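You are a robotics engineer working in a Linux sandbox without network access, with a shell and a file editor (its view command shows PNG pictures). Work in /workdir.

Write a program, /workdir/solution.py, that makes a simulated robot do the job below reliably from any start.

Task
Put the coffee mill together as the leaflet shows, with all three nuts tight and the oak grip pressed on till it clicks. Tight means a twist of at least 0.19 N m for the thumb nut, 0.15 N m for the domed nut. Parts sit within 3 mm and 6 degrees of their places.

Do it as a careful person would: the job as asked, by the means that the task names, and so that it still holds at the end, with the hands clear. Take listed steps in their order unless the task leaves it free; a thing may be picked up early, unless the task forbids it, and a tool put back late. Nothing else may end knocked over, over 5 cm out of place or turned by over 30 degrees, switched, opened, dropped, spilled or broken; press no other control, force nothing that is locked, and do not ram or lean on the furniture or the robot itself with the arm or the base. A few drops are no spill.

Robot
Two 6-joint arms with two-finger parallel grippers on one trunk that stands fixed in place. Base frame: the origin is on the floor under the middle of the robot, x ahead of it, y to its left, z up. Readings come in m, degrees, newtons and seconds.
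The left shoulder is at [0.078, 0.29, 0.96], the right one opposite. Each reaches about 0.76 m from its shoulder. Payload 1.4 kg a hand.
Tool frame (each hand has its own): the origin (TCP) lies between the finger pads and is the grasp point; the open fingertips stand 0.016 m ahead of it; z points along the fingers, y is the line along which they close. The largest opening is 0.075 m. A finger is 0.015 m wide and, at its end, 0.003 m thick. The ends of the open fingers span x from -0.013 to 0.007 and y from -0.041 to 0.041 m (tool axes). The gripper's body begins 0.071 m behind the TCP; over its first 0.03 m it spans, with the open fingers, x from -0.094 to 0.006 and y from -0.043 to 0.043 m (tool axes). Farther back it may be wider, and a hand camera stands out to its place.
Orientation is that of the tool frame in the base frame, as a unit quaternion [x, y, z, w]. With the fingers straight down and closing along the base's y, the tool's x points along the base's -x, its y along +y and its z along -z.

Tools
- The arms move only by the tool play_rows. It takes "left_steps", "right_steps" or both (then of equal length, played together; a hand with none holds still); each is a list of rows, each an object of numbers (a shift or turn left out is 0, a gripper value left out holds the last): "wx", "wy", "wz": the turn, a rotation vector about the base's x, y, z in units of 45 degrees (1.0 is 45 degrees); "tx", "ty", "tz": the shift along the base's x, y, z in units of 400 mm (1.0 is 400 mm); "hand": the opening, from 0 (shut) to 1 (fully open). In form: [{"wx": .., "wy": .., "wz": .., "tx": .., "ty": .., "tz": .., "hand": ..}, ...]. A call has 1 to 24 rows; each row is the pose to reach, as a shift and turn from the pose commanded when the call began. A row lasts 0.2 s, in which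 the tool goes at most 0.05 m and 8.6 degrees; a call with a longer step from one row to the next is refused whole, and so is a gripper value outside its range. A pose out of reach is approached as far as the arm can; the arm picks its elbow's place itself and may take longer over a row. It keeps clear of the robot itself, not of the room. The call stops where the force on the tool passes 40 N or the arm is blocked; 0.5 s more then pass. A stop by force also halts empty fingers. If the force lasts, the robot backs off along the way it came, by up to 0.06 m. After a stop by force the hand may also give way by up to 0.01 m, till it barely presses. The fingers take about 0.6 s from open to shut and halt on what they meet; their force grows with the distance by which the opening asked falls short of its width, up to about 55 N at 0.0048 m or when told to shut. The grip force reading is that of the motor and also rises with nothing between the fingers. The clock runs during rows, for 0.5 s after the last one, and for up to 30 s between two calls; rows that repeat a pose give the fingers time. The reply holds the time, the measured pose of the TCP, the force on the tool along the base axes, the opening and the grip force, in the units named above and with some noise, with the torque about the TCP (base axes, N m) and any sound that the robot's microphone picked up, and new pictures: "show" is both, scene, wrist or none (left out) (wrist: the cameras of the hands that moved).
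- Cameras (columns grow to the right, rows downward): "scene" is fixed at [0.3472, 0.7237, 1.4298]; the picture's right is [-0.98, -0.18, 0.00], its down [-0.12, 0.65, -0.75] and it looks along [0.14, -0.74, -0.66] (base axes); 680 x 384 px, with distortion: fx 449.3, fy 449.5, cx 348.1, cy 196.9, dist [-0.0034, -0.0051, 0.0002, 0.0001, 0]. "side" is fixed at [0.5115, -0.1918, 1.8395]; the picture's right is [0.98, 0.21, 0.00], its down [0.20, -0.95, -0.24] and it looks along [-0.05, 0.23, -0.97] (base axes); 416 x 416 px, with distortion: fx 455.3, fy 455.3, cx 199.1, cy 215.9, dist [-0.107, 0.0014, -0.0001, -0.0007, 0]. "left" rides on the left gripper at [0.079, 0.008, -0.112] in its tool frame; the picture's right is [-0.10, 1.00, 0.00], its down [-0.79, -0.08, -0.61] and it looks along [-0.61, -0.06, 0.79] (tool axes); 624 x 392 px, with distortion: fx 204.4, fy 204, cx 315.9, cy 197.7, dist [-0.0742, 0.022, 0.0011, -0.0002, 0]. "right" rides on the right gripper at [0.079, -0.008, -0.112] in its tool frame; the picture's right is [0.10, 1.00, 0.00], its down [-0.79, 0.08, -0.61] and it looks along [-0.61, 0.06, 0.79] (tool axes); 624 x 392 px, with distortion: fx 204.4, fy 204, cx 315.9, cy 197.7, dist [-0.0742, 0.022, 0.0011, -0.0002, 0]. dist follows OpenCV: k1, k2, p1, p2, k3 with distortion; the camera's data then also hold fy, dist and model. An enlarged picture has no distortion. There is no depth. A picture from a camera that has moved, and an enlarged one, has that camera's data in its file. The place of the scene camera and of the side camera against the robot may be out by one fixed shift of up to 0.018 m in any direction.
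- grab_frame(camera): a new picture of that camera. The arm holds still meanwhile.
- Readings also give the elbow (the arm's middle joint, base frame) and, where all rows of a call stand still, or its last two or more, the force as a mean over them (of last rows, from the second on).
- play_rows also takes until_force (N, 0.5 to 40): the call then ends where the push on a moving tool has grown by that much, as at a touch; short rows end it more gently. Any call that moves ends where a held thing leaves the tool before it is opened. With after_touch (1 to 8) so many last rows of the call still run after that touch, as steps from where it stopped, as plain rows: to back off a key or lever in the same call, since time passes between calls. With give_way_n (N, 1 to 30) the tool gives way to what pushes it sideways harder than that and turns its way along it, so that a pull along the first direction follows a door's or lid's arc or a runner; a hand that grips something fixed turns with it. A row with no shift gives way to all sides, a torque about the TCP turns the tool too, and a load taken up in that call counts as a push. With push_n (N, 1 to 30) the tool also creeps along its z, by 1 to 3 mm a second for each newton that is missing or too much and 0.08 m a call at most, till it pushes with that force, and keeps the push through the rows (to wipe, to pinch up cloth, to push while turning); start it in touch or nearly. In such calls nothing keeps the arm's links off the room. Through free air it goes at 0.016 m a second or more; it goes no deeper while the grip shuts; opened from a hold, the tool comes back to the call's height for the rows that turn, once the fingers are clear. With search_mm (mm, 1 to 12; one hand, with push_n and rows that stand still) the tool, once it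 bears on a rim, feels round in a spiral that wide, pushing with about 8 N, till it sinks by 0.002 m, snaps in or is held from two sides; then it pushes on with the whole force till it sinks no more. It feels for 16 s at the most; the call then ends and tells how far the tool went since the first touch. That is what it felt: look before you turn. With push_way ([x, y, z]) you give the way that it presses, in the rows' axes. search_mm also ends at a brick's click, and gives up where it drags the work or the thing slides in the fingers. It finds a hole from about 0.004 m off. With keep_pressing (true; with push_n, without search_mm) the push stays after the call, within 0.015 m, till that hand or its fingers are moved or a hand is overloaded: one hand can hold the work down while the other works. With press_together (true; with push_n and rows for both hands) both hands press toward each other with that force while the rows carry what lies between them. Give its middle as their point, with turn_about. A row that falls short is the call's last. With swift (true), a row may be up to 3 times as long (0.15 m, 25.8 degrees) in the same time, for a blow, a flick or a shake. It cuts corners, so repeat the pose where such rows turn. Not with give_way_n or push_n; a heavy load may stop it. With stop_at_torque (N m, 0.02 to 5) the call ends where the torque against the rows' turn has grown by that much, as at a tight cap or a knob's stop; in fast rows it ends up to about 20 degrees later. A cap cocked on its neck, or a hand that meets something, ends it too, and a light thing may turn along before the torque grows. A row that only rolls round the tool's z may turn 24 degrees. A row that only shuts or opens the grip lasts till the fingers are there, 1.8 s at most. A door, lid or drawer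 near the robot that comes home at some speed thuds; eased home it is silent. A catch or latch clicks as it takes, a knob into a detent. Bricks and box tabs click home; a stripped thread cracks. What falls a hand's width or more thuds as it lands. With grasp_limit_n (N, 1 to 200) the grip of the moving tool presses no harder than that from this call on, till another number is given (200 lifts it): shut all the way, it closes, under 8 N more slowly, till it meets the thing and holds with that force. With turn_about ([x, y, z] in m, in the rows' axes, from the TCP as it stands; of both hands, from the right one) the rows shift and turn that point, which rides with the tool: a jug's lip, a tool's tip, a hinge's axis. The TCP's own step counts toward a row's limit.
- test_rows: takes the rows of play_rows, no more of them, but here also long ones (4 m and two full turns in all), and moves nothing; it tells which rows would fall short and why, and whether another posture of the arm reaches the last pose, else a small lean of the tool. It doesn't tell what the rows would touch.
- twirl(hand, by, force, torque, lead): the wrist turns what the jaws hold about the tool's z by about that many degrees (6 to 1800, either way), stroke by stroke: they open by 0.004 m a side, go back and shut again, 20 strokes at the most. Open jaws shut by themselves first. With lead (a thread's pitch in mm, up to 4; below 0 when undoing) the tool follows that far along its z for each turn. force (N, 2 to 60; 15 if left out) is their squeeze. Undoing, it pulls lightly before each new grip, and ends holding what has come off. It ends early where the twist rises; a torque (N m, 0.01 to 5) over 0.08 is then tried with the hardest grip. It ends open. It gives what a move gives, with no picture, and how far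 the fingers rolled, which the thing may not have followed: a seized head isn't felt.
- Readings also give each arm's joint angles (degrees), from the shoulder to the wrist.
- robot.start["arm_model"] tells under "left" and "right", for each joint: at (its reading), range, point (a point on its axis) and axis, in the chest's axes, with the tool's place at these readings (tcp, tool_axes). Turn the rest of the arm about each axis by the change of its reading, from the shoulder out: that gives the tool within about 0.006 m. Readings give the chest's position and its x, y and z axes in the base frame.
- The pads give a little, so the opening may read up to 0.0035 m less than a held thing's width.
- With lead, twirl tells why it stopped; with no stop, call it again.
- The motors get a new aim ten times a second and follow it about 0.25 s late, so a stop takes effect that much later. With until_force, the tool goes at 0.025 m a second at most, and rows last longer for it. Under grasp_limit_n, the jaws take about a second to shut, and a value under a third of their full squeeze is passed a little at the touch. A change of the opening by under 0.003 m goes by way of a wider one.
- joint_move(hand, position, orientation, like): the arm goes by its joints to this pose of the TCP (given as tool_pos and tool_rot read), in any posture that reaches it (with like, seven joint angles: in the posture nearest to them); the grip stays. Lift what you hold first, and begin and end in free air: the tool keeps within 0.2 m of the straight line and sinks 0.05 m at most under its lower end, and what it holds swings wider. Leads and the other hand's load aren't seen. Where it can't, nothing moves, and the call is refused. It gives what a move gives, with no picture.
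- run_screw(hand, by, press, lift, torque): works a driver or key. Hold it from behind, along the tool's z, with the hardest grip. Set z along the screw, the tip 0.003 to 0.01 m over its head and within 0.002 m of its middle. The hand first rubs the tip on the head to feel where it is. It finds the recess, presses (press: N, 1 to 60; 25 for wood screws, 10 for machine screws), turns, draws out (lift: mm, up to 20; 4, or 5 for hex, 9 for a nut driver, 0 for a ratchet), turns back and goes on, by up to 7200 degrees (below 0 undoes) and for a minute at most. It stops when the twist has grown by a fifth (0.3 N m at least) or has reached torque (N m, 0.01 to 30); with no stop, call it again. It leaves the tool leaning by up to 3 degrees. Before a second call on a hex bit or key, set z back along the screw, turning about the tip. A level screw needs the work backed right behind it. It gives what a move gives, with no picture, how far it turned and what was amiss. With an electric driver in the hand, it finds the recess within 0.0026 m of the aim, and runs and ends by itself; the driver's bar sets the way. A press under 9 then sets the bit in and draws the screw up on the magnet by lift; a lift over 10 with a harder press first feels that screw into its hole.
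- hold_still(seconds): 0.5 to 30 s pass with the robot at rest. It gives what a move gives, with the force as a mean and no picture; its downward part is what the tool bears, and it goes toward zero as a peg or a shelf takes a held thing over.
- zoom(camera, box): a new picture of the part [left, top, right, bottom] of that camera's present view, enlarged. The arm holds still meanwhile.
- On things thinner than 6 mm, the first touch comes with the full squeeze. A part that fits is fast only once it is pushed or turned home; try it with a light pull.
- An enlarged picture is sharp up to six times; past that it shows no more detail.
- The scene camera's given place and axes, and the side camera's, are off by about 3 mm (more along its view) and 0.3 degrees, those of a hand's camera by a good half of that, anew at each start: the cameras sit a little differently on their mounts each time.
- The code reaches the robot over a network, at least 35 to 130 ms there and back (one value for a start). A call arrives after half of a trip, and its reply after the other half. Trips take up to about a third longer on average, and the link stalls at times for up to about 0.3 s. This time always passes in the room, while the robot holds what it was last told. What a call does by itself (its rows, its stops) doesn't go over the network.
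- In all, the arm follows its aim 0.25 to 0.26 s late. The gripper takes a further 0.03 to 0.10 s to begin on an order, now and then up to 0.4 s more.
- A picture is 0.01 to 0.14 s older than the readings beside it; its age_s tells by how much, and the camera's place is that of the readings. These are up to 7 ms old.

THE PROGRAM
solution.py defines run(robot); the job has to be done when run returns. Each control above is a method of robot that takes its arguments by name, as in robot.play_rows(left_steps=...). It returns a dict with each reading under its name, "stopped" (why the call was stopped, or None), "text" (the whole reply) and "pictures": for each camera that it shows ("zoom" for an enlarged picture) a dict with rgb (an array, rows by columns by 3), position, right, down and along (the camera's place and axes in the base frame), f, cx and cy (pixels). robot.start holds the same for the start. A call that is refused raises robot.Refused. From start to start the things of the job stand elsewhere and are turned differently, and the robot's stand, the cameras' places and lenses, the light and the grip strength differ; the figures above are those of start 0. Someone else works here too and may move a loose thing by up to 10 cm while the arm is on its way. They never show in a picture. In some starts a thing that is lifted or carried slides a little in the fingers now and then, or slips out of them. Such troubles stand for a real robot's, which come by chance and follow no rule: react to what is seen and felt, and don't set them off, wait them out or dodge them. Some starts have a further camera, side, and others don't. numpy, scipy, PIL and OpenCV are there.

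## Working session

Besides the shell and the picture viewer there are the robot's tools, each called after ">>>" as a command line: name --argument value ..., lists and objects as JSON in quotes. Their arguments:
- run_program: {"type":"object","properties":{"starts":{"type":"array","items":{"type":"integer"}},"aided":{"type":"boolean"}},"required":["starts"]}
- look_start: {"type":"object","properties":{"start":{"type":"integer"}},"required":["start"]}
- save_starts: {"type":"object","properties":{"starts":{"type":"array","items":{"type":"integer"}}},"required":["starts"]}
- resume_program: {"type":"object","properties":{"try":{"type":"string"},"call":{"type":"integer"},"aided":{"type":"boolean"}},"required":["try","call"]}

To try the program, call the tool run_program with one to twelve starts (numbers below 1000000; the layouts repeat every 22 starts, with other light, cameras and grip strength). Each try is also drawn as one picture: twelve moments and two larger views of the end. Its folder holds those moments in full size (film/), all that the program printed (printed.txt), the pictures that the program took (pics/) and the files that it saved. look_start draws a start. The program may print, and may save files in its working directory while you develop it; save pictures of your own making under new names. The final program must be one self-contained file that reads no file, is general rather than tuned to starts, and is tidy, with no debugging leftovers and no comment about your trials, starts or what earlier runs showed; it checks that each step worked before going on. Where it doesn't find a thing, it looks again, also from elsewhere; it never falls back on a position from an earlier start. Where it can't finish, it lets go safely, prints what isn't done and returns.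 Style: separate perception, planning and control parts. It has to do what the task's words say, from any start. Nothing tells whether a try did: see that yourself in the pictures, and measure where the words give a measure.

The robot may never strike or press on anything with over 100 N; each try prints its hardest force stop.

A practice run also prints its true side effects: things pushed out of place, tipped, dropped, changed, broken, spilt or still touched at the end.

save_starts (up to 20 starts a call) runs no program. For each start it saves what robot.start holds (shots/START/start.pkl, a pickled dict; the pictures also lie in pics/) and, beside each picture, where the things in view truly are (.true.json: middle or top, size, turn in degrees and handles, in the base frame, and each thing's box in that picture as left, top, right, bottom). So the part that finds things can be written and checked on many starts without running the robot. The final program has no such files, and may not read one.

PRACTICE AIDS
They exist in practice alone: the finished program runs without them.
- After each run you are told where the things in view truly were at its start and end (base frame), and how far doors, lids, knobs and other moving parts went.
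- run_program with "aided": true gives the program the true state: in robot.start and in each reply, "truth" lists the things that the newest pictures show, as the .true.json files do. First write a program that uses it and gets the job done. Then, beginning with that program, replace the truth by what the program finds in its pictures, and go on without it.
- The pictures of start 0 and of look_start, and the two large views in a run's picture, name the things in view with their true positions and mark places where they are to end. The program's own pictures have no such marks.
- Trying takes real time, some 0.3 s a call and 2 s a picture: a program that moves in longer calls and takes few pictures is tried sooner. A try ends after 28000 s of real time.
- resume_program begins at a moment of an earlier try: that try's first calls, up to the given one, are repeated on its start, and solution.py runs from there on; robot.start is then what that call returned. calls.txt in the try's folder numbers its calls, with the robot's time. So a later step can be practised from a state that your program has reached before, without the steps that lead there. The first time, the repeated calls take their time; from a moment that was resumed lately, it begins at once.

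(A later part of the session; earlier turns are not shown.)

```bash
cd /workdir; ls; wc -l src/*.py dev/*.py; cat solution.py; cat dev/dd.sh
```

```text
cache
dev
maps
pics
runs
shots
solution.py
src
start0
   190 src/a_base.py
   189 src/b_shapes.py
   229 src/c_parts.py
   227 src/d_vision.py
   212 src/e_calib.py
   315 src/f_detect.py
   477 src/g_plan.py
   163 src/h_arm.py
   539 src/i_skills.py
   234 src/j_job.py
    17 dev/abs.py
    19 dev/c1.py
     8 dev/cache.py
     8 dev/cal1.py
    21 dev/cal2.py
    22 dev/cal3.py
    14 dev/cal4.py
    27 dev/d0.py
    25 dev/dbg.py
    11 dev/dg.py
    97 dev/dims.py
    19 dev/draw.py
    41 dev/dry.py
    15 dev/e0.py
    28 dev/e1.py
    10 dev/e2.py
     4 dev/ed.py
    45 dev/ex.py
    22 dev/exb.py
    22 dev/fing.py
    18 dev/fr.py
    15 dev/fr2.py
    22 dev/k0.py
   122 dev/lab.py
    22 dev/lay.py
    26 dev/leaf.py
    32 dev/load.py
    14 dev/m1.py
    20 dev/m10.py
    18 dev/m11.py
    28 dev/m12.py
    38 dev/m13.py
    16 dev/m14.py
     6 dev/m15.py
    20 dev/m16.py
    13 dev/m17.py
    30 dev/m18.py
    38 dev/m19.py
    15 dev/m2.py
    20 dev/m20.py
    10 dev/m21.py
    10 dev/m22.py
    15 dev/m23.py
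    12 dev/m24.py
    11 dev/m25.py
    15 dev/m26.py
   185 dev/m27.py
    93 dev/m28.py
     6 dev/m29.py
    25 dev/m3.py
    36 dev/m30.py
   345 dev/m31.py
   603 dev/m32.py
    18 dev/m4.py
    11 dev/m5.py
     4 dev/m6.py
    11 dev/m7.py
     3 dev/m8.py
     8 dev/m9.py
    22 dev/p1.py
    11 dev/p2.py
    30 dev/pfit.py
     7 dev/plot.py
     5 dev/r1.py
    69 dev/rig.py
    73 dev/sfm.py
    15 dev/sheet.py
    23 dev/survey.py
     8 dev/truth.py
     8 dev/ts.py
  5475 total
import sys; sys.path[:0]=['/workdir/dev','/workdir/src']
from rig import *
def run(robot): go(robot,None,stop=1)
#!/bin/bash
# dry runs on two cores
cd /workdir/dev; a=();b=();i=0;for n in "$@"; do if ((i++%2)); then b+=($n); else a+=($n); fi; done
python dry.py ${a[@]} > /tmp/a.txt 2>&1 & python dry.py ${b[@]} > /tmp/b.txt 2>&1; wait; cat /tmp/a.txt /tmp/b.txt | grep -v "^HOVER\|^MOVE\|^BRACE\|^TROUBLE" | sed 's/ 0.74\]/]/g' | cut -c1-170
```

```bash
cd /workdir; cat src/g_plan.py
```

```text
from f_detect import *


# ======================================================================================
# Planning
# ======================================================================================

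SPARE = 12 * MM
NEVER = np.inf
PARK = (-35, -5, 88, 82, 0, 0)


@cache
def hand_skin(opening_mm):
    parts = [*gripper(Pose(), opening_mm * MM), Body(CAMERA, Pose())]
    return np.concatenate([body.pose(body.shape.skin) for body in parts])


class Relief:
    """How high things stand over each cell of the table, widened by a tight and by a loose margin."""

    def __init__(self, scene, bodies):
        self.heights = scene.strange.copy()
        for body in bodies:
            for solid in body.shape.solids:
                corners = body.pose(solid)
                FLOOR.paint(self.heights, corners, corners[:, 2].max())
        self.tight, self.loose = cv2.dilate(self.heights, disc(1)), cv2.dilate(self.heights, disc(5))

    def room(self, points):
        """The least height of the points above the tight relief, and above what the loose one adds to the table."""
        cells = FLOOR.index(points)
        loose = self.loose[cells]
        return (points[:, 2] - self.tight[cells]).min(), np.where(loose > TABLE + MM, points[:, 2] - loose, 1).min()


def limbs(arm, q):
    """Points along the underside of the forearm and the wrist."""
    _, points, axes = arm.model.chain(q + arm.calibration.bend(q))
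    line = np.concatenate([np.linspace(points[2], points[3], 16), np.linspace(points[3], points[4], 6)])
    return arm.calibration.foot(np.concatenate([line + k * axes[2] - 0.045 * UP for k in (-0.035, -0.012, 0.012, 0.035)]))


def posture(arm, tool):
    """The joints for a tool pose and the cost of that posture."""
    q = arm.calibration.joints(tool)
    if q is None:
        return None, NEVER
    margin = np.minimum(q - arm.model.low, arm.model.high - q).min() / DEG
    if margin < 2.5 or q[2] < 19 * DEG:
        return None, NEVER
    return q, 0.4 * np.exp(-margin / 4) + max(0.0, 1 - q[2] / (55 * DEG)) ** 2 * 4 + 0.03 * q[5] ** 2


def rate(arm, tool, opening, relief, shifts=()):
    """The cost of having the hand at a pose, from which it must also reach by the shifts."""
    q, cost = posture(arm, tool)
    for shift in shifts:
        if cost < NEVER:
            cost += 0.5 * posture(arm, tool.moved(shift))[1]
    if cost == NEVER:
        return NEVER
    tight, loose = relief.room(np.r_[tool(hand_skin(round(opening / MM))), limbs(arm, q)])
    return NEVER if tight < MM else cost + 0.8 * np.clip(1 - loose / (8 * MM), 0, 1)


def standoff(body, tool):
    """The shift back along the fingers that takes them clear above a body."""
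    rise = body.pose(body.shape.corners)[:, 2].max() - tool([0, 0, 0.017])[2] + 0.018
    return -tool.R[:, 2] * np.clip(rise / max(-tool.R[2, 2], 0.5), 0.04, 0.1)


def lifted(arm, q, level, skin):
    """Joints on the way from q until the skin lies above the level: straight up, then back from the shoulder."""
    path, tool = [q], arm.calibration.tool(q)
    straight = True
    while arm.calibration.tool(path[-1])(skin)[:, 2].min() < level and len(path) < 40:
        higher = posture(arm, tool.moved(UP * 0.015 * len(path)))[0] if straight else None
        straight = higher is not None and higher[2] > 32 * DEG
        path.append(higher if straight else path[-1] + np.array([0, -2.5, 1.5, 0, 0, 0]) * DEG)
    return path


def route(arm, goal, opening, relief, load, least):
    """Joints on a low way that takes the hand, and the load's points in its frame, clear over everything."""
    skin = hand_skin(round(opening / MM))
    skin = skin if load is None else np.r_[skin, load]
    for level in TABLE + np.arange(least, 0.34, 0.03):
        up, down = lifted(arm, arm.q, level, skin), lifted(arm, goal, level, skin)
        across = arm.between(up[-1], down[-1], 0.012)
        for i, q in enumerate(across):
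            tight, loose = relief.room(np.r_[arm.calibration.tool(q)(skin), limbs(arm, q)])
            if min(tight, loose) < (0.014 if 0 < i < len(across) - 2 else 0.006):
                break
        else:
            return up[:0:-2][::-1] + down[:0:-2] + [goal]
    raise Trouble("the arm finds no free way")


def turning(foot, azimuth):
    """The tool's pose round a nut with its foot there."""
    return Pose(foot + 0.0195 * UP, tool_turn(azimuth))


def longest_run(flags):
    """The slice of the longest unbroken row of true flags."""
    runs = ndimage.find_objects(ndimage.label(flags)[0])
    return max((run for run, in runs), key=lambda run: run.stop - run.start, default=slice(0, 0))


class Move:
    """An arm takes a thing by a grasp at one of its like poses and brings it to an end pose.

    With a grasp of no width, it draws the thing there under a fingertip."""

    def __init__(self, cost=NEVER, arm=None, thing=None, grasp=None, start=None, end=None):
        self.cost, self.arm, self.thing, self.grasp, self.start, self.end = cost, arm, thing, grasp, start, end


def cheapest(moves):
    return min((move for move in moves if move.cost < NEVER), key=lambda move: move.cost, default=Move())


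class Planner:
    """Chooses arms, grasps and places."""

    DRAWER_OUT, DRAWER_IN = Pose([0, -0.1855, LEDGE * MM]), Pose([0, -0.102, LEDGE * MM])

    def __init__(self, scene, arms):
        self.scene, self.arms = scene, arms
        self.shunned, self.site = [], None
        self.reserved = np.zeros(FLOOR.shape, np.uint8)

    def relief(self, *left_out):
        return Relief(self.scene, self.scene.without(*left_out))

    def fixed(self):
        """The things that cannot be put aside."""
        return [thing for thing in self.scene.things if thing in self.scene.mill or thing.kind in (RACK, SPINDLE)]

    def box_site(self):
        return self.site or self.scene.box.pose

    def seat_of(self, thing):
        return next(seat for seat in SEATS if seat.kind is thing.kind and seat not in self.scene.seated)

    def later(self, thing, crowded):
        """The relief when a thing's turn comes, with or without the loose parts that are still there then."""
        turn = max(k for k, seat in enumerate(SEATS) if seat.kind is thing.kind)
        fitted = [seat for seat in SEATS[:turn] if seat.kind is not thing.kind]
        mill = [Body(BOX.shape, self.box_site())] + [Body(seat.kind.shape, self.box_site() @ seat.pose) for seat in fitted]
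        left = [other for other in self.scene.loose() if other is not thing and all(other.kind is not seat.kind for seat in fitted)]
        return Relief(self.scene, mill + [other for other in left if crowded or other.kind in (RACK, SPINDLE)])

    def dislike(self, arm, tool):
        """How often an arm has failed near this pose."""
        return sum(other is arm and norm(tool.p - pose.p) < 0.02 and np.abs(tool.R - pose.R).max() < 0.2 for other, pose in self.shunned)

    def taking(self, arm, thing, grasp, pose, relief):
        """The best of the like poses at which to take or leave a thing that stands at the pose."""
        moves = []
        for like in thing.kind.alike(pose):
            tool = like @ grasp.tool
            if tool.R[2, 2] < -0.4 and abs(tool.R[2, 1]) < (0.55 if thing.kind is HOPPER else 0.13 + grasp.rough * 0.2):
                shifts = standoff(Body(thing.shape, pose), tool), 0.03 * UP
                cost = rate(arm, tool, grasp.width + SPARE, relief, shifts) + 1.2 * (1 + tool.R[2, 2])
                moves.append(Move(cost + grasp.cost + self.dislike(arm, tool), arm, thing, grasp, like))
        return cheapest(moves)

    def takings(self, thing, relief):
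        if any(0.007 < other.pose.p[2] - thing.pose.p[2] < 0.03 and norm((other.centre - thing.centre)[:2]) < thing.shape.radius
               for other in self.scene.loose() if other.shape.radius < 0.025 > thing.shape.radius - 0.01):
            return []
        moves = [self.taking(arm, thing, grasp, thing.pose, relief) for arm in self.arms for grasp in thing.kind.grasps]
        return sorted((move for move in moves if move.cost < NEVER), key=lambda move: move.cost)

    def places(self, seat, box):
        """The like poses of a seat. The crank goes on as the spindle's square stands."""
        if seat.kind is CRANK and SEATS[2] in self.scene.seated:
            return SPINDLE.alike(box @ seat.pose @ upright((0, 0, 0), (self.scene.box.pose.inv() @ self.scene.first(SPINDLE).pose).yaw))
        return seat.kind.alike(box @ seat.pose)

    def seating(self, arm, grasp, seat, relief, box):
        """The best of the like poses at which to leave a part in its seat."""
        if seat.kind is DRAWER:
            tool = box @ self.DRAWER_IN @ grasp.tool
            out = box.R @ (self.DRAWER_OUT.p - self.DRAWER_IN.p)
            cost = rate(arm, tool, grasp.width + 8 * MM, relief, [-0.05 * tool.R[:, 2], out + 0.03 * UP])
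            if cost < NEVER:
                cost += rate(arm, tool.moved(out), grasp.width, relief) / 2 + 3 * (1 + tool.R[2, 2]) + self.dislike(arm, tool)
            return Move(cost, arm, grasp=grasp, end=box @ self.DRAWER_IN)
        moves = []
        for like in self.places(seat, box):
            tool = like.moved((seat.rest - seat.pose.p[2]) * UP) @ grasp.tool
            if tool.R[2, 2] > -0.4:
                continue
            rise = (seat.over + 0.014 - seat.rest) * UP
            cost = rate(arm, tool, grasp.width + 8 * MM, relief, [rise, standoff(Body(seat.kind.shape, like), tool)])
            moves.append(Move(2 * cost + 3 * (1 + tool.R[2, 2]) + self.dislike(arm, tool), arm, grasp=grasp, end=like))
        return cheapest(moves)

    def seatings(self, seat, relief, box=None):
        moves = [self.seating(arm, grasp, seat, relief, box or self.scene.box.pose)
                 for arm in self.arms for grasp in seat.kind.grasps if not grasp.rough]
        return sorted((move for move in moves if move.cost < NEVER), key=lambda move: move.cost)

    def direct(self, thing, pose, seatings, relief):
        """The best move that brings a thing from the pose into its seat without putting it down."""
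        best = Move()
        for seating in seatings:
            if seating.cost >= best.cost:
                break
            move = self.taking(seating.arm, thing, seating.grasp, pose, relief)
            move.cost, move.end = move.cost + seating.cost, seating.end
            best = cheapest([best, move])
        return best

    def space(self, relief, reserved=0):
        """How far each cell lies from anything that stands on the table, from its edge, or from reserved cells."""
        free = self.scene.top & (relief.heights < TABLE + MM) & (reserved == 0)
        return cv2.distanceTransform(free.astype(np.uint8), cv2.DIST_L2, 5) * FLOOR.cell

    def spots(self, thing, rests, relief, reserved, toward):
        """Free places on the table for a thing, the handiest first: the poses that it may have at each."""
        space = self.space(relief, reserved)
        edge = cv2.distanceTransform(self.scene.top.astype(np.uint8), cv2.DIST_L2, 5) * FLOOR.cell
        half = np.ptp(rests[-1](thing.shape.corners), axis=0)[:2] / 2
        rows, columns = np.mgrid[:FLOOR.shape[0]:8, :FLOOR.shape[1]:8].reshape(2, -1)
        places, gap = FLOOR.place(rows, columns), space[rows, columns] - half.min()
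        away = np.linalg.norm(places - toward.model.base[:2], axis=1)
        liking = (np.abs(away - 0.36) / 0.1 + np.linalg.norm(places - thing.pose.p[:2], axis=1) / 0.25
                  + np.exp(-(gap - half.max() + half.min()) / 0.03) + 2 * np.exp(-(edge[rows, columns] - half.min()) / 0.03))
        chosen = []
        for i in np.argsort(liking):
            if gap[i] < 0.012 or any(norm(places[i] - other) < 0.04 for other in chosen):
                continue
            poses = [upright([*places[i], TABLE], yaw) @ rest for rest in rests
                     for yaw in np.arange(0, 2 * np.pi / (1 if rest.tilt else thing.kind.turns) - 1e-6, np.pi / 6)]
            poses = [pose for pose in poses if space[FLOOR.index(pose(thing.shape.skin[::3]))].min() > 0.01]
            if poses:
                chosen.append(places[i])
                yield poses

    def onward(self, thing, pose, seatings, later):
        """The cost of seating a thing from a pose; where that takes further moves, a guess."""
        cost = self.direct(thing, pose, seatings[:12], later).cost
        if pose.tilt < 0.1 or thing.kind is SPINDLE:
            return min(cost, 8 + 10 * norm(pose.p[:2] - seatings[0].arm.model.base[:2]))
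        raising = [grasp for grasp in thing.kind.grasps if grasp.tool.R[2, 2] < -0.6]
        return min(cost, 20, 12 + cheapest(self.taking(arm, thing, grasp, pose, later) for arm in self.arms for grasp in raising).cost)

    def staging(self, thing, takings, relief, reserved=0, drop=2 * MM):
        """The best move that puts a thing down elsewhere, counting the cost of seating it from there."""
        if not takings:
            return Move()
        later = self.later(thing, True)
        seatings = self.seatings(self.seat_of(thing), self.later(thing, False), self.box_site()) or takings
        standing, *fallen = thing.kind.rests
        rests = fallen if thing.kind is SPINDLE else [standing] + fallen * bool(abs(thing.pose.R[2, 2]) < 0.9)
        best, tried = Move(), 0
        for poses in islice(self.spots(thing, rests, relief, reserved | self.reserved, seatings[0].arm), 60):
            for pose in poses:
                first = Move()
                for taking in takings:
                    if taking.cost < first.cost:
                        leaving = self.taking(taking.arm, thing, taking.grasp, pose.moved(drop * UP), relief)
                        first = cheapest([first, Move(taking.cost + leaving.cost, taking.arm, thing, taking.grasp, taking.start, leaving.start)])
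                if first.cost < best.cost:
                    first.cost += self.onward(thing, pose, seatings, later)
                    best = cheapest([best, first])
            tried += best.cost < NEVER
            if tried > (3 if best.cost < 8 else 12):
                break
        return best

    def raking(self, thing, relief):
        """The best stroke by which a fingertip, pressed on a thing, draws it nearer."""
        skin = thing.pose(thing.shape.skin[::2])
        holds = thing.pose(np.array(HOLDS[thing.kind]) * MM) if thing.kind in HOLDS else [[*thing.centre[:2], skin[:, 2].max()]]
        space = cv2.distanceTransform((relief.heights < skin[:, 2].min() + MM).astype(np.uint8), cv2.DIST_L2, 5) * FLOOR.cell
        tips = np.array([(x, y, 0.016) for x in (-0.007, 0.0055) for y in (-0.003, 0.003)])
        best = Move()
        for arm, hold in product(self.arms, np.array(holds)):
            out = np.arctan2(*(hold - arm.model.base)[1::-1])
            shifts = []
            for way, length in product(np.arange(-75, 76, 15) * DEG, (0.025, 0.05, 0.08)):
                shift = -length * heading(out + way)
                if min(space[FLOOR.index(skin + share * shift)].min() for share in (0.3, 0.6, 1)) > 0.003:
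                    off = 1 - self.scene.top[FLOOR.index(skin + shift)].mean()
                    shifts.append((3 - 30 * length * np.cos(way) + off + 3 * norm(hold - arm.model.base), shift))
            for aside, lean, roll in np.array([*product((-24, -12, 0, 12, 24), range(30, 76, 4), (-100, -70, 70, 100))]) * DEG:
                R = tool_turn(out + aside, lean) @ rot_z(roll)
                tool = Pose(hold - R @ tips[(tips @ R[2]).argmin()], R)
                start = rate(arm, tool, 0, relief, [0.025 * UP, 0.003 * heading(out)]) + lean
                for cost, shift in sorted(shifts, key=lambda pair: pair[0]):
                    if start + cost >= best.cost:
                        break
                    if all(rate(arm, tool.moved(share * shift), 0, relief) < NEVER for share in (1, 0.5)):
                        best = Move(start + cost, arm, thing, Grasp(thing.pose.inv() @ tool, 0), thing.pose, thing.pose.moved(shift))
        return best

    def shifting(self, thing, relief, reserved=0):
        """The best move that brings a thing to a handier place."""
        move = self.staging(thing, self.takings(thing, relief), relief, reserved)
        return move if move.arm or thing.kind is SPINDLE else self.raking(thing, relief)

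    def setting_down(self, arm):
        """The best way to be rid of what an arm holds."""
        held = Move(0, arm, arm.load, Grasp(arm.hold.inv(), arm.opening + MM, rough=True))
        moves = (self.staging(arm.load, [held], self.relief(arm.load), drop=drop) for drop in (0.002, 0.008, 0.02))
        return next((move for move in moves if move.arm), Move())

    def trace(self, move):
        """The cells that the hand needs low over the table to start a move, and that a drawn thing passes."""
        cells = np.zeros(FLOOR.shape, np.uint8)
        for pose in (move.start, move.end) if move.grasp.width == 0 else (move.start,):
            points = (pose @ move.grasp.tool)(hand_skin(round((move.grasp.width + SPARE) / MM)))
            cells[FLOOR.index(points[points[:, 2] < TABLE + 0.052])] = 1
            FLOOR.paint(cells, np.r_[move.start(move.thing.shape.corners), pose(move.thing.shape.corners)], 1)
        return cv2.dilate(cells, disc(4))

    def next_move(self, seat):
        """The move that brings a part nearer to this seat, and whether it ends there."""
        things = self.scene.loose(seat.kind)
        seatings = self.seatings(seat, self.relief(*things))
        if not seatings:
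            raise Trouble(f"no arm reaches the place of the {seat.kind.name}")
        reliefs = [self.relief(thing) for thing in things]
        move = cheapest(self.direct(thing, thing.pose, seatings, relief) for thing, relief in zip(things, reliefs))
        if move.cost > seatings[0].cost + (NEVER if move.arm and seat.kind is SPINDLE else 2.5):
            other = cheapest(self.staging(thing, self.takings(thing, relief), relief) for thing, relief in zip(things, reliefs))
            if other.cost + 1.5 < move.cost:
                return other, False
        return move, True

    def lookout(self, arm, busy):
        """Joints from which an arm's camera sees the mill from the side, clear of the busy arm."""
        mill = self.scene.box.pose.p
        taken = np.linspace(busy.model.base, mill, 10)
        best = NEVER, None
        for azimuth in range(PARK[0], 51, 5):
            wrist = arm.model.chain(arm.station([azimuth, *PARK[1:]]))[1][4] - 0.04 * UP
            facing = np.arctan2(*(mill - wrist)[1::-1])
            apart = np.linalg.norm((taken - wrist)[:, :2], axis=1)
            for aside in range(-30, 31, 15):
                q, cost = posture(arm, Pose(wrist, tool_turn(facing + aside * DEG, 48 * DEG)) @ Pose(arm.model.TOOL))
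                cost += abs(aside) / 60 + abs(apart[-1] - 0.48) / 0.05 + max(0.0, 0.33 - apart.min()) / 0.01
                best = min(best, (cost, q), key=lambda option: option[0])
        return best[1]

    def lift_off(self, thing):
        """The shifts that raise a thing from the table, and first draw it out if it lies under the chest."""
        skin = thing.pose(thing.shape.skin)
        short = CHEST.shape.corners[:, 0].max() + 0.012 - skin[:, 0].min()
        if short < 0:
            return [0.03 * UP]
        taken = Relief(self.scene, self.scene.without(thing)).heights > np.maximum(self.scene.strange, TABLE + MM)
        space = cv2.distanceTransform((~taken).astype(np.uint8), cv2.DIST_L2, 5) * FLOOR.cell
        shifts = [heading(a) * short / np.cos(a) + 0.003 * UP for a in np.arange(-70, 71, 10) * DEG]
        shift = max(shifts, key=lambda shift: min(space[FLOOR.index(skin + shift)].min(), 0.01) - 0.03 * norm(shift))
        return [0.003 * UP, shift, shift + 0.03 * UP]

    def pushing(self, box, relief):
        """The best way to push the drawer home with shut fingers."""
        home = box @ SEATS[0].pose
        out = box.R @ [0, -0.05, 0]
        return cheapest(Move(rate(arm, home @ push.tool, 0, relief, [out, out + 0.05 * UP]) + 2 * (1 + push.tool.R[2, 2]), arm, grasp=push)
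                        for arm in self.arms for push in DRAWER_PUSHES)

    def stroke(self, nut, relief):
        """The arm and the widest range of azimuths through which it can turn a nut at this pose."""
        options = []
        for arm in self.arms:
            azimuths = np.arctan2(*(nut.p - arm.model.base)[1::-1]) + np.arange(100, -101, -10) * DEG
            free = [rate(arm, turning(nut.p, azimuth), 0.034, relief, [0.012 * UP]) < 3 for azimuth in azimuths]
            options.append((arm, azimuths[longest_run(free)]))
        return max(options, key=lambda option: len(option[1]))

    def bracing(self, arm, turner, azimuths):
        """Where an arm's shut fingers bar the crank's way, and the azimuths that this leaves to the hand on the domed nut."""
        box, crank = self.scene.box.pose, self.scene.first(CRANK)
        relief, posts = self.relief(crank), []
        home = np.arctan2(*(arm.model.base - box.p)[1::-1])
        for way, aside, lean, roll in np.array([*product(range(-80, 81, 20), (-40, -20, 0, 20, 40), (40, 52, 64, 76), (-90, -60, 0, 60, 90))]) * DEG:
            tips = box([0, 0, SHOULDER * MM - 0.004]) + 0.072 * heading(home + way)
            tool = Pose(tips, tool_turn(home + way + np.pi + aside, lean) @ rot_z(roll)) @ Pose([0, 0, -0.016])
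            cost = rate(arm, tool, 0, relief, [-0.06 * tool.R[:, 2]])
            posts.append(Move(cost + 0.5 * abs(aside) + 0.5 * np.cos(lean), arm, end=tool))
        tools = [turning(box([0, 0, SPINDLE_TIP * MM - 0.01]), azimuth) for azimuth in azimuths]
        swept = [KDTree(np.r_[tool(hand_skin(36)), limbs(turner, turner.calibration.joints(tool))]) for tool in tools]
        best, left = Move(), []
        for post in sorted(posts, key=lambda post: post.cost):
            if post.cost >= best.cost:
                break
            points = np.r_[post.end(hand_skin(0)[::3]), limbs(arm, arm.calibration.joints(post.end))]
            low = crank.pose.local(points[points[:, 2] < box.p[2] + 0.23])
            if np.linalg.norm(low[:, :2] - np.clip(low[:, :2], 0, [0.097, 0]), axis=1).min() < 0.02:
                continue
            run = longest_run([tree.query(points, distance_upper_bound=0.025)[0].min() > 0.025 for tree in swept])
            post.cost += (len(azimuths) - len(azimuths[run])) / 5
            if len(azimuths[run]) > 7 and post.cost < best.cost:
                best, left = post, azimuths[run]
        return best, left

    def dragging(self, goal, others):
        """The best grasp by which to slide the box to the goal from among other things."""
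        box, moves = self.scene.box, []
        bare = Relief(self.scene, [thing for thing in self.scene.things if thing.kind in (RACK, SPINDLE)])
        relief = Relief(self.scene, others + [Body(STUD_PAIR, box.pose)])
        step = box.pose.step_to(goal)
        for arm in self.arms:
            for grasp in BOX.grasps:
                move = self.taking(arm, box, grasp, box.pose, relief)
                for share in (0.25, 0.5, 0.75, 1.0):
                    if move.cost < NEVER:
                        tool = box.pose.nudged(step * share) @ grasp.tool
                        move.cost += rate(arm, tool, grasp.width + SPARE, bare, [-0.04 * tool.R[:, 2]]) / 4
                move.end = goal
                moves.append(move)
        return cheapest(moves)

    def swept(self, goal, grid=FLOOR):
        """The cells that the box passes on its way to the goal, and those that its drawer then needs."""
        cells, start = np.zeros(grid.shape, np.uint8), self.scene.box.pose
        step = start.step_to(goal)
        margin = 0.079 + 0.012 * (norm(step) > 0.01)
        for share in np.linspace(0, 1, 2 + int(abs(step[5]) / 0.2 + norm(step[:3]) / 0.03)):
            grid.paint(cells, start.nudged(step * share)([(x, y, 0) for x in (-margin, margin) for y in (-margin, margin)]), 2)
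        grid.paint(cells, goal([(x, y, 0) for x in (-0.062, 0.062) for y in (-0.225, 0)]), 1)
        return cells

    def in_the_way(self, cells, grid=FLOOR):
        return [thing for thing in self.scene.loose() if cells[grid.index(thing.pose(thing.shape.skin[::3]))].any()]

    def workable(self, goal):
        """The cost of fitting the drawer and turning the nuts with the box at the goal."""
        fixed = [thing for thing in self.scene.loose() if thing.kind is RACK] + [Body(BOX.shape, goal)]
        relief = Relief(self.scene, fixed)
        cost = cheapest(self.seatings(SEATS[0], relief, goal)).cost + self.pushing(goal, relief).cost
        if cost < NEVER:
            relief = Relief(self.scene, fixed + [Body(SPINDLE.shape, goal @ SEATS[2].pose)])
            for seat in SEATS:
                if seat.kind in (NUT, DOME):
                    span = len(self.stroke(goal @ seat.pose, relief)[1])
                    cost += NEVER if span < 11 else (21 - span) / 15
        return cost

    def work_place(self):
        """The move that slides the box to where the arms can work on it, past as few parts as may be."""
        scene, start = self.scene, self.scene.box.pose
        coarse = Grid(FLOOR.low, FLOOR.high, 4 * FLOOR.cell)
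        held = cv2.dilate(Relief(scene, scene.loose(RACK)).heights, disc(2))[::4, ::4] > TABLE + MM
        off = ~scene.top[::4, ::4]
        bases = np.array([arm.model.base[:2] for arm in self.arms])
        places = [start.p[:2]] + [(x, y) for x in np.arange(0.26, 0.47, 0.02) for y in np.arange(-0.36, 0.37, 0.03)]
        options = []
        for place in places:
            near, far = np.sort(np.linalg.norm(bases - place, axis=1))
            if 0.29 < near < 0.4 and far < 0.68:
                for turn in np.arange(-180, 180, 15) * DEG:
                    goal = upright([*place, TABLE], start.yaw + turn)
                    cells = self.swept(goal, coarse)
                    foot = coarse.index(goal([(x, y, 0) for x in (-0.07, 0, 0.07) for y in (-0.07, 0, 0.07)]))
                    if not off[foot].any() and not held[cells > 0].any() and off[cells == 2].mean() < 0.12:
                        cost = (0.5 * len(self.in_the_way(cells, coarse)) + 0.5 * abs(turn) + 3 * norm(goal.p - start.p)
                                + 6 * max(0.0, far - 0.5) + 12 * max(0.0, near - 0.36))
                        options.append((cost, goal))
        best, found = Move(), 0
        for cost, goal in sorted(options, key=lambda option: option[0]):
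            if cost + 1 > best.cost or found > 8:
                break
            cost += self.workable(goal)
            if cost < best.cost:
                move = self.dragging(goal, self.fixed()[1:]) if norm(start.step_to(goal)) > 0.01 else Move(-0.5, end=goal)
                move.cost += cost
                best, found = cheapest([best, move]), found + (move.cost < NEVER)
        return best
```

```bash
cd /workdir; cat src/h_arm.py src/j_job.py
```

```text
from g_plan import *


# ======================================================================================
# Control: one arm
# ======================================================================================

class Lost(Trouble):
    """A thing is not where it was thought to be."""

    def __init__(self, thing):
        super().__init__(f"the {thing.kind.name} is not where it was")
        self.thing = thing


def paces(step, pace):
    """How many rows a shift and turn take."""
    return int(max(norm(step[:3]), norm(step[3:]) / (170 * DEG)) / pace) + 1


class Arm:
    """Moves an arm and takes its pictures.

    The joints trail their aims by their friction, so each aim leads its goal in the way of travel."""

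    FRICTION = np.array([0.23, 0.65, 0.35, 0.15, 0.22, 0.22]) * DEG
    WIDEST = 0.075
    SHORT = "out of reach"

    def __init__(self, robot, side):
        self.robot, self.side = robot, side
        self.calibration = Calibration(side, robot.start)
        self.model = self.calibration.arm
        self.lens = robot.start["pictures"][side]
        self.load, self.hold, self.width = None, None, 0.0
        self.read(robot.start)
        self.goal = self.aim = self.q

    def read(self, reply):
        self.reply = reply
        self.q = self.model.joints(reply)
        self.opening = reply[self.side + "_opening"]
        self.force = np.array(reply[self.side + "_force"])
        self.twist = reply[self.side + "_ft_torque"][2]
        if self.load:
            self.load.pose = self.tool @ self.hold
            if self.opening < 0.5 * self.width:
                status(self, 'SLIPPED')
                thing, self.load = self.load, None
                self.lose_aim()
                raise Lost(thing)

    def call(self, name, **arguments):
        try:
            return getattr(self.robot, name)(**arguments)
        except self.robot.Refused as refusal:
            self.lose_aim()
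            raise Trouble(f"the robot refused: {refusal}") from refusal

    @property
    def tool(self):
        return self.calibration.tool(self.q)

    @property
    def wanted(self):
        return self.calibration.tool(self.goal)

    def station(self, degrees):
        """Joint angles that are given for the right arm, mirrored for the left."""
        return np.array(degrees) * DEG * [self.model.sign, 1, 1, 1, self.model.sign, self.model.sign]

    def between(self, a, b, pace):
        """Joint angles from a to b, in steps no longer than the pace."""
        n = max(paces(self.model.jacobian(q) @ (b - a), pace) for q in (a, (a + b) / 2, b))
        return [a + (b - a) * k / n for k in range(1, n + 1)]

    def play(self, path, opening=None, pace=0.045, rest=1, touching=False, **options):
        """Run through a list of joint goals. Returns why the robot stopped early, or None."""
        moving = np.ptp([self.goal, *path], axis=0) > 0.04 * DEG
        longest = 0.144 if options.get("swift") else 0.048
        aims, lead = [self.aim], np.zeros(6)
        for goal in path or [self.goal]:
            lead = np.sign(goal - self.goal) * self.FRICTION * moving
            if len(aims) == 1 and pace < 0.02:
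                aims += self.between(self.aim, self.goal + lead, longest)
            for q in self.between(self.goal, goal, pace):
                aims += self.between(aims[-1], q + lead, longest)
            self.goal = goal
        aims = aims[1:] + aims[-1:] * rest
        for first in range(0, len(aims), 24):
            origin, rows = self.model.forward(self.aim), []
            for self.aim in aims[first:first + 24]:
                step = origin.step_to(self.model.forward(self.aim)) / np.repeat([0.4, 45 * DEG], 3)
                rows.append(dict(zip(("tx", "ty", "tz", "wx", "wy", "wz"), step.tolist())))
                if opening is not None:
                    rows[-1]["hand"] = float(np.clip(opening / self.WIDEST, 0, 1))
            self.read(self.call("play_rows", **{self.side + "_steps": rows}, **options))
            stop = self.reply["stopped"] or (self.SHORT if self.SHORT in self.reply["text"] else None)
            if stop:
                status(self, 'STOP')
                if self.load:
                    self.read(self.call("hold_still", seconds=1.0))
                self.lose_aim()
                return stop
        if not touching:
            miss = self.q - self.goal
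            self.aim = self.aim + np.where(np.abs(miss) > self.FRICTION, miss, 0.5 * miss * moving)
            self.goal = self.q
        return None

    def lose_aim(self):
        self.goal = self.aim = self.q

    def line(self, *poses, pace=0.04, **options):
        """Carry the tool along straight lines."""
        path, here = [], self.wanted
        for pose in poses:
            step = here.step_to(pose)
            n = paces(step, pace)
            path += [self.calibration.joints(here.nudged(step * k / n)) for k in range(1, n + 1)]
            here = pose
        if any(q is None for q in path):
            raise Trouble("the arm does not reach")
        return self.play(path, pace=1.1 * pace, **options)

    def settle(self, pose, within, pace):
        """Go to a pose in free air, and once or twice more if the tool comes to rest off it."""
        for _ in range(3):
            self.line(pose, pace=pace)
            if norm(self.tool.p - pose.p) < within:
                return

    def wrist_step(self, point, shift, turn):
        """The change of the wrist's joints that shifts a point sideways and turns it about the upright."""
        J = (carry(point - self.tool.p) @ self.model.jacobian(self.q))[[0, 1, 5], 3:] * [[1], [1], [0.05]]
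        return np.r_[0, 0, 0, np.linalg.solve(J.T @ J + 5e-5 * np.eye(3), J.T @ [*shift[:2], 0.05 * turn])]

    def nudge(self, point, shift, turn=0.0, **options):
        """Make a small move with the wrist, whose friction is least."""
        return self.play([self.goal + self.wrist_step(point, shift, turn)], **options)

    def grip(self, opening, force=200, touching=True):
        return self.play([], opening, touching=touching, grasp_limit_n=force)

    def view(self, picture):
        return View.of(picture, self.calibration.camera(self.q), gripper(self.tool, self.opening))

    def look(self, points=None, most=6.0):
        """A picture, enlarged to the points if there are any."""
        if points is None:
            return self.view(self.call("grab_frame", camera=self.side)["pictures"][self.side])
        size = np.array(self.lens["rgb"].shape[1::-1])
        c = self.calibration.camera(self.q).local(points)
        c = np.clip(c[:, :2] / np.maximum(c[:, 2:], 0.02), -1.6, 1.6)
        square = (c ** 2).sum(1, keepdims=True)
        k1, k2 = self.lens["dist"][:2]
        pixels = np.clip(c * (1 + k1 * square + k2 * square ** 2) * self.lens["f"] + [self.lens["cx"], self.lens["cy"]], 0, size)
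        box = size * np.clip((np.ptp(pixels, axis=0) / size).max(), 1 / most, 1)
        corner = np.clip((pixels.min(0) + pixels.max(0) - box) / 2, 0, size - box)
        return self.zoom([int(x) for x in (*corner, *(corner + box))])

    def zoom(self, box):
        return self.view(self.call("zoom", camera=self.side, box=box)["pictures"]["zoom"])
from i_skills import *


# ======================================================================================
# Control: looking over the table
# ======================================================================================

class Surveyor:
    """Takes the hand cameras over the table to calibrate them and to find the parts."""

    STATIONS = np.array([(-10, 4, 88, 80, 0, 0), (-15, 30, 62, 82, -8, 60), (5, 38, 52, 82, 10, 95), (15, 28, 56, 76, 0, 0),
                         (28, 34, 60, 84, 0, -90), (45, 22, 72, 54, 5, 10), (50, 32, 62, 84, -5, 0), (62, 28, 62, 82, 12, -65),
                         (52, 4, 88, 82, -10, -30), (25, 0, 97, 70, 15, 40)])
    ELSEWHERE = np.array([-8, 4, -9, -5, 0, 15])
    HALVES = ([32, 50, 312, 226], [312, 50, 592, 226])

    def __init__(self, arms):
        self.arms, self.shots = arms, []

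    def pictures(self, arm):
        return [arm.look()] + [arm.zoom(half) for half in self.HALVES]

    def survey(self):
        """A first scene. Each further call adds pictures from elsewhere."""
        stations = self.STATIONS + self.ELSEWHERE * bool(self.shots)
        for arm in self.arms:
            arm.play([arm.station(PARK)], Arm.WIDEST)
        for arm in self.arms:
            for station in stations:
                arm.play([arm.station(station)])
                self.shots.append((arm.calibration, arm.q, self.pictures(arm)))
            arm.play([arm.station(PARK)])
        keep_survey(self.shots)
        adjustment = Adjustment(self.shots)
        views = [view for _, _, group in self.shots for view in group]
        things = Finder(views, BENCH, 5).find_all([BOX, DRAWER, HOPPER, BRIDGE, CRANK, WHEEL, COLLAR, NUT, NUT])
        for thing in things:
            thing.pose = thing.kind.settled(thing.pose)
        adjustment.level(things)
        things = Finder(views, BENCH, 1.5).find_all([kind for kind in KINDS for _ in range(kind.count)])
        compare(things)
        if not any(thing.kind is BOX for thing in things):
            raise Trouble("the box is not to be seen")
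        self.shots = []
        return Scene(things, table_top(adjustment.views, things), strange_heights(adjustment.places[adjustment.sure], things))

    def outlooks(self, worker, place):
        """Arms and joints at which the hand is clear above the mill, those with the best view of the place first."""
        points = np.array([[*place[:2], TABLE + 0.01] + 0.02 * k * heading(2.4 * k) for k in range(6)])
        options = []
        for arm, station in product(self.arms, [*self.STATIONS, *self.STATIONS + self.ELSEWHERE]):
            q = lifted(arm, arm.station(station), TABLE + 0.26, hand_skin(75))[-1]
            view = View(arm.lens["rgb"], arm.lens["f"], (arm.lens["cx"], arm.lens["cy"]), arm.calibration.camera(q),
                        gripper(arm.calibration.tool(q), Arm.WIDEST))
            sharp = view.inside(view.project(points), 50).mean()
            options.append(((1 + sharp) * view.sees(points, worker.scene.things).mean() / norm(view.pose.p - points[0]), arm, q))
        return [(arm, q) for _, arm, q in sorted(options, key=lambda option: -option[0])]

    def search(self, worker, kinds, known, place, rounds=4):
        """Look for parts round a place, then from ever more outlooks over ever more of the table."""
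        outlooks, views, found = self.outlooks(worker, place), [], []
        for first, last, reach in ((0, 4, 0.15), (4, 9, 0.3), (9, 20, 1), (20, 40, 1))[:rounds]:
            for arm, q in sorted(outlooks[first:last], key=lambda outlook: (outlook[0].side, outlook[1][0])):
                worker.park(worker.idle(arm))
                worker.travel(arm, q, Arm.WIDEST, least=0.24)
                views += self.pictures(arm)
            grid = Grid(np.maximum(place[:2] - reach, BENCH.low), np.minimum(place[:2] + reach, BENCH.high), BENCH.cell)
            found = Finder(views, grid, 2).find_all(kinds, known)
            log('SEARCH', [kind.name for kind in kinds], place, last, [(t.kind.name, t.centre, round(t.merit, 2), round(t.pose.tilt / DEG)) for t in found])
            keep_views(views, kinds, known, grid)
            if len(found) == len(kinds) and all(thing.merit > 0.5 for thing in found):
                break
        return found


# ======================================================================================
# The job
# ======================================================================================

class Job:
    """The steps of the leaflet. Each can be begun anew after a trouble, from what is then known."""

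    ATTEMPTS = 10

    def __init__(self, robot):
        self.arms = [Arm(robot, side) for side in SIDES]
        self.surveyor = Surveyor(self.arms)
        self.scene = self.worker = self.planner = None
        self.done = 0

    def survey(self):
        self.scene = self.surveyor.survey()
        self.worker = Worker(self.arms, self.scene)
        self.planner = self.worker.planner

    def search(self, kinds, place, rounds=4):
        self.scene.adopt(self.surveyor.search(self.worker, kinds, self.scene.things, place, rounds))

    def shift(self, thing, reserved=0, depth=2):
        """Bring a part to a handier place, or else something that hinders that. Returns whether anything was moved."""
        planner = self.planner
        move = planner.shifting(thing, planner.relief(thing), reserved)
        if move.arm:
            self.worker.shift(move)
            return True
        fixed = [other for other in planner.fixed() if other is not thing]
        bare = Relief(self.scene, fixed)
        move = cheapest(planner.takings(thing, bare))
        move = move if move.arm else planner.raking(thing, bare)
        if not move.arm or not depth:
            return False
        cells = planner.trace(move)
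        return any(self.shift(other, cells | reserved, depth - 1) for other in planner.in_the_way(cells) if other not in (thing, *fixed))

    def clear(self, cells):
        for _ in range(20):
            things = [thing for thing in self.planner.in_the_way(cells) if thing not in self.planner.fixed()]
            if not things:
                return
            if not any(self.shift(thing, cells) for thing in things):
                break
        raise Trouble("the box's way cannot be cleared")

    def gather(self):
        """Fetch, as far as that can be done now, the parts that will be out of reach when their turn comes."""
        for thing in self.scene.loose():
            for _ in range(6 * (thing not in self.planner.fixed())):
                if cheapest(self.planner.takings(thing, self.planner.later(thing, False))).cost < 3.5 or not self.shift(thing):
                    break

    def make_room(self):
        """Slide the box to where both arms can work on it."""
        planner, box = self.planner, self.scene.box
        plan = planner.work_place()
        if plan.cost == NEVER:
            raise Trouble("there is no place where the arms can work on the box")
        log('work place', plan.cost, plan.arm and plan.arm.side, plan.end.p, plan.end.yaw / DEG, 'from', box.pose.p, box.pose.yaw / DEG)
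        planner.site, planner.reserved = plan.end, planner.swept(plan.end)
        self.clear(planner.reserved | (planner.trace(plan) if plan.arm else 0))
        self.gather()
        behind = box.pose.p + [0.08, 0, 0]
        if plan.arm:
            self.worker.drag(planner.dragging(plan.end, self.scene.loose()))
        planner.site, planner.reserved = None, planner.swept(box.pose)
        doubtful = self.scene.missing() + [thing.kind for thing in self.scene.loose() if thing.shape.radius < 0.04 and thing.merit < 0.7]
        if doubtful:
            self.search(doubtful, behind, 1)

    def fit(self, seat):
        """Bring a part into its seat."""
        scene, worker = self.scene, self.worker
        for _ in range(12):
            if seat in scene.seated:
                return
            if not scene.loose(seat.kind):
                self.search([seat.kind], scene.box.pose.p)
            if not scene.loose(seat.kind):
                raise Trouble(f"the {seat.kind.name} is nowhere to be seen")
            move, seats = self.planner.next_move(seat)
            if not move.arm:
                if not any(self.shift(thing) for thing in scene.loose(seat.kind)):
                    break
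            elif not seats:
                worker.shift(move)
            else:
                log('MOVE', seat.kind.name, move.cost, move.arm.side, move.start.p, 'lean', np.arccos(-(move.end @ move.grasp.tool).R[2, 2]) / DEG)
                worker.take(move)
                worker.slide_drawer(move) if seat.kind is DRAWER else worker.insert(move, seat)
        raise Trouble(f"the {seat.kind.name} is out of reach")

    def assemble(self, seat):
        scene, worker = self.scene, self.worker
        if seat.kind in (DRAWER, SPACER) and seat not in scene.seated:
            self.gather()
        if seat.kind is DRAWER and seat not in scene.seated:
            self.clear(self.planner.reserved == 1)
        if seat.kind is GRIP:
            worker.set_crank()
        self.fit(seat)
        arm = min(self.arms, key=lambda arm: norm(arm.tool.p - scene.seated[seat].centre))
        if seat.kind is DRAWER:
            worker.push_drawer(scene.seated[seat])
            self.planner.reserved[:] = 0
        elif seat.kind is COLLAR:
            worker.watch_square(arm)
        elif seat.kind is GRIP:
            worker.watch_crank(arm)
            worker.set_crank()
        elif seat.twist:
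            checkpoint(self)
            worker.screw(scene.seated[seat], seat)

    def withdraw(self):
        for arm in sorted(self.arms, key=lambda arm: -arm.tool.p[2]):
            if arm.load:
                self.worker.free_hand(arm)
            self.worker.park(arm)

    def recover(self, trouble):
        """Empty the hands, and find again what was lost."""
        scene, worker = self.scene, self.worker
        lost = trouble.thing if isinstance(trouble, Lost) else None
        if lost and lost is not scene.box:
            scene.forget(lost)
        for arm in self.arms:
            if arm.load:
                worker.free_hand(arm)
        if lost is scene.box:
            for box in self.surveyor.search(worker, [BOX], scene.loose(), lost.pose.p, 2):
                scene.move_mill(BOX.settled(box.pose))
        elif lost:
            self.search([lost.kind], lost.centre)

    def persist(self, step):
        trouble = None
        for _ in range(self.ATTEMPTS):
            try:
                if trouble and self.scene:
                    self.recover(trouble)
                return step()
            except Trouble as error:
                trouble = error
                log('TROUBLE', error)
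                checkpoint(self)
        raise trouble

    def run(self):
        steps = [("find the parts", self.survey), ("make room for the work", self.make_room)]
        steps += [(f"fit the {seat.kind.name}", partial(self.assemble, seat)) for seat in SEATS]
        steps += [("take the hands clear", self.withdraw)]
        for name, step in steps[self.done:]:
            self.persist(step)
            self.done += 1
            checkpoint(self)
```

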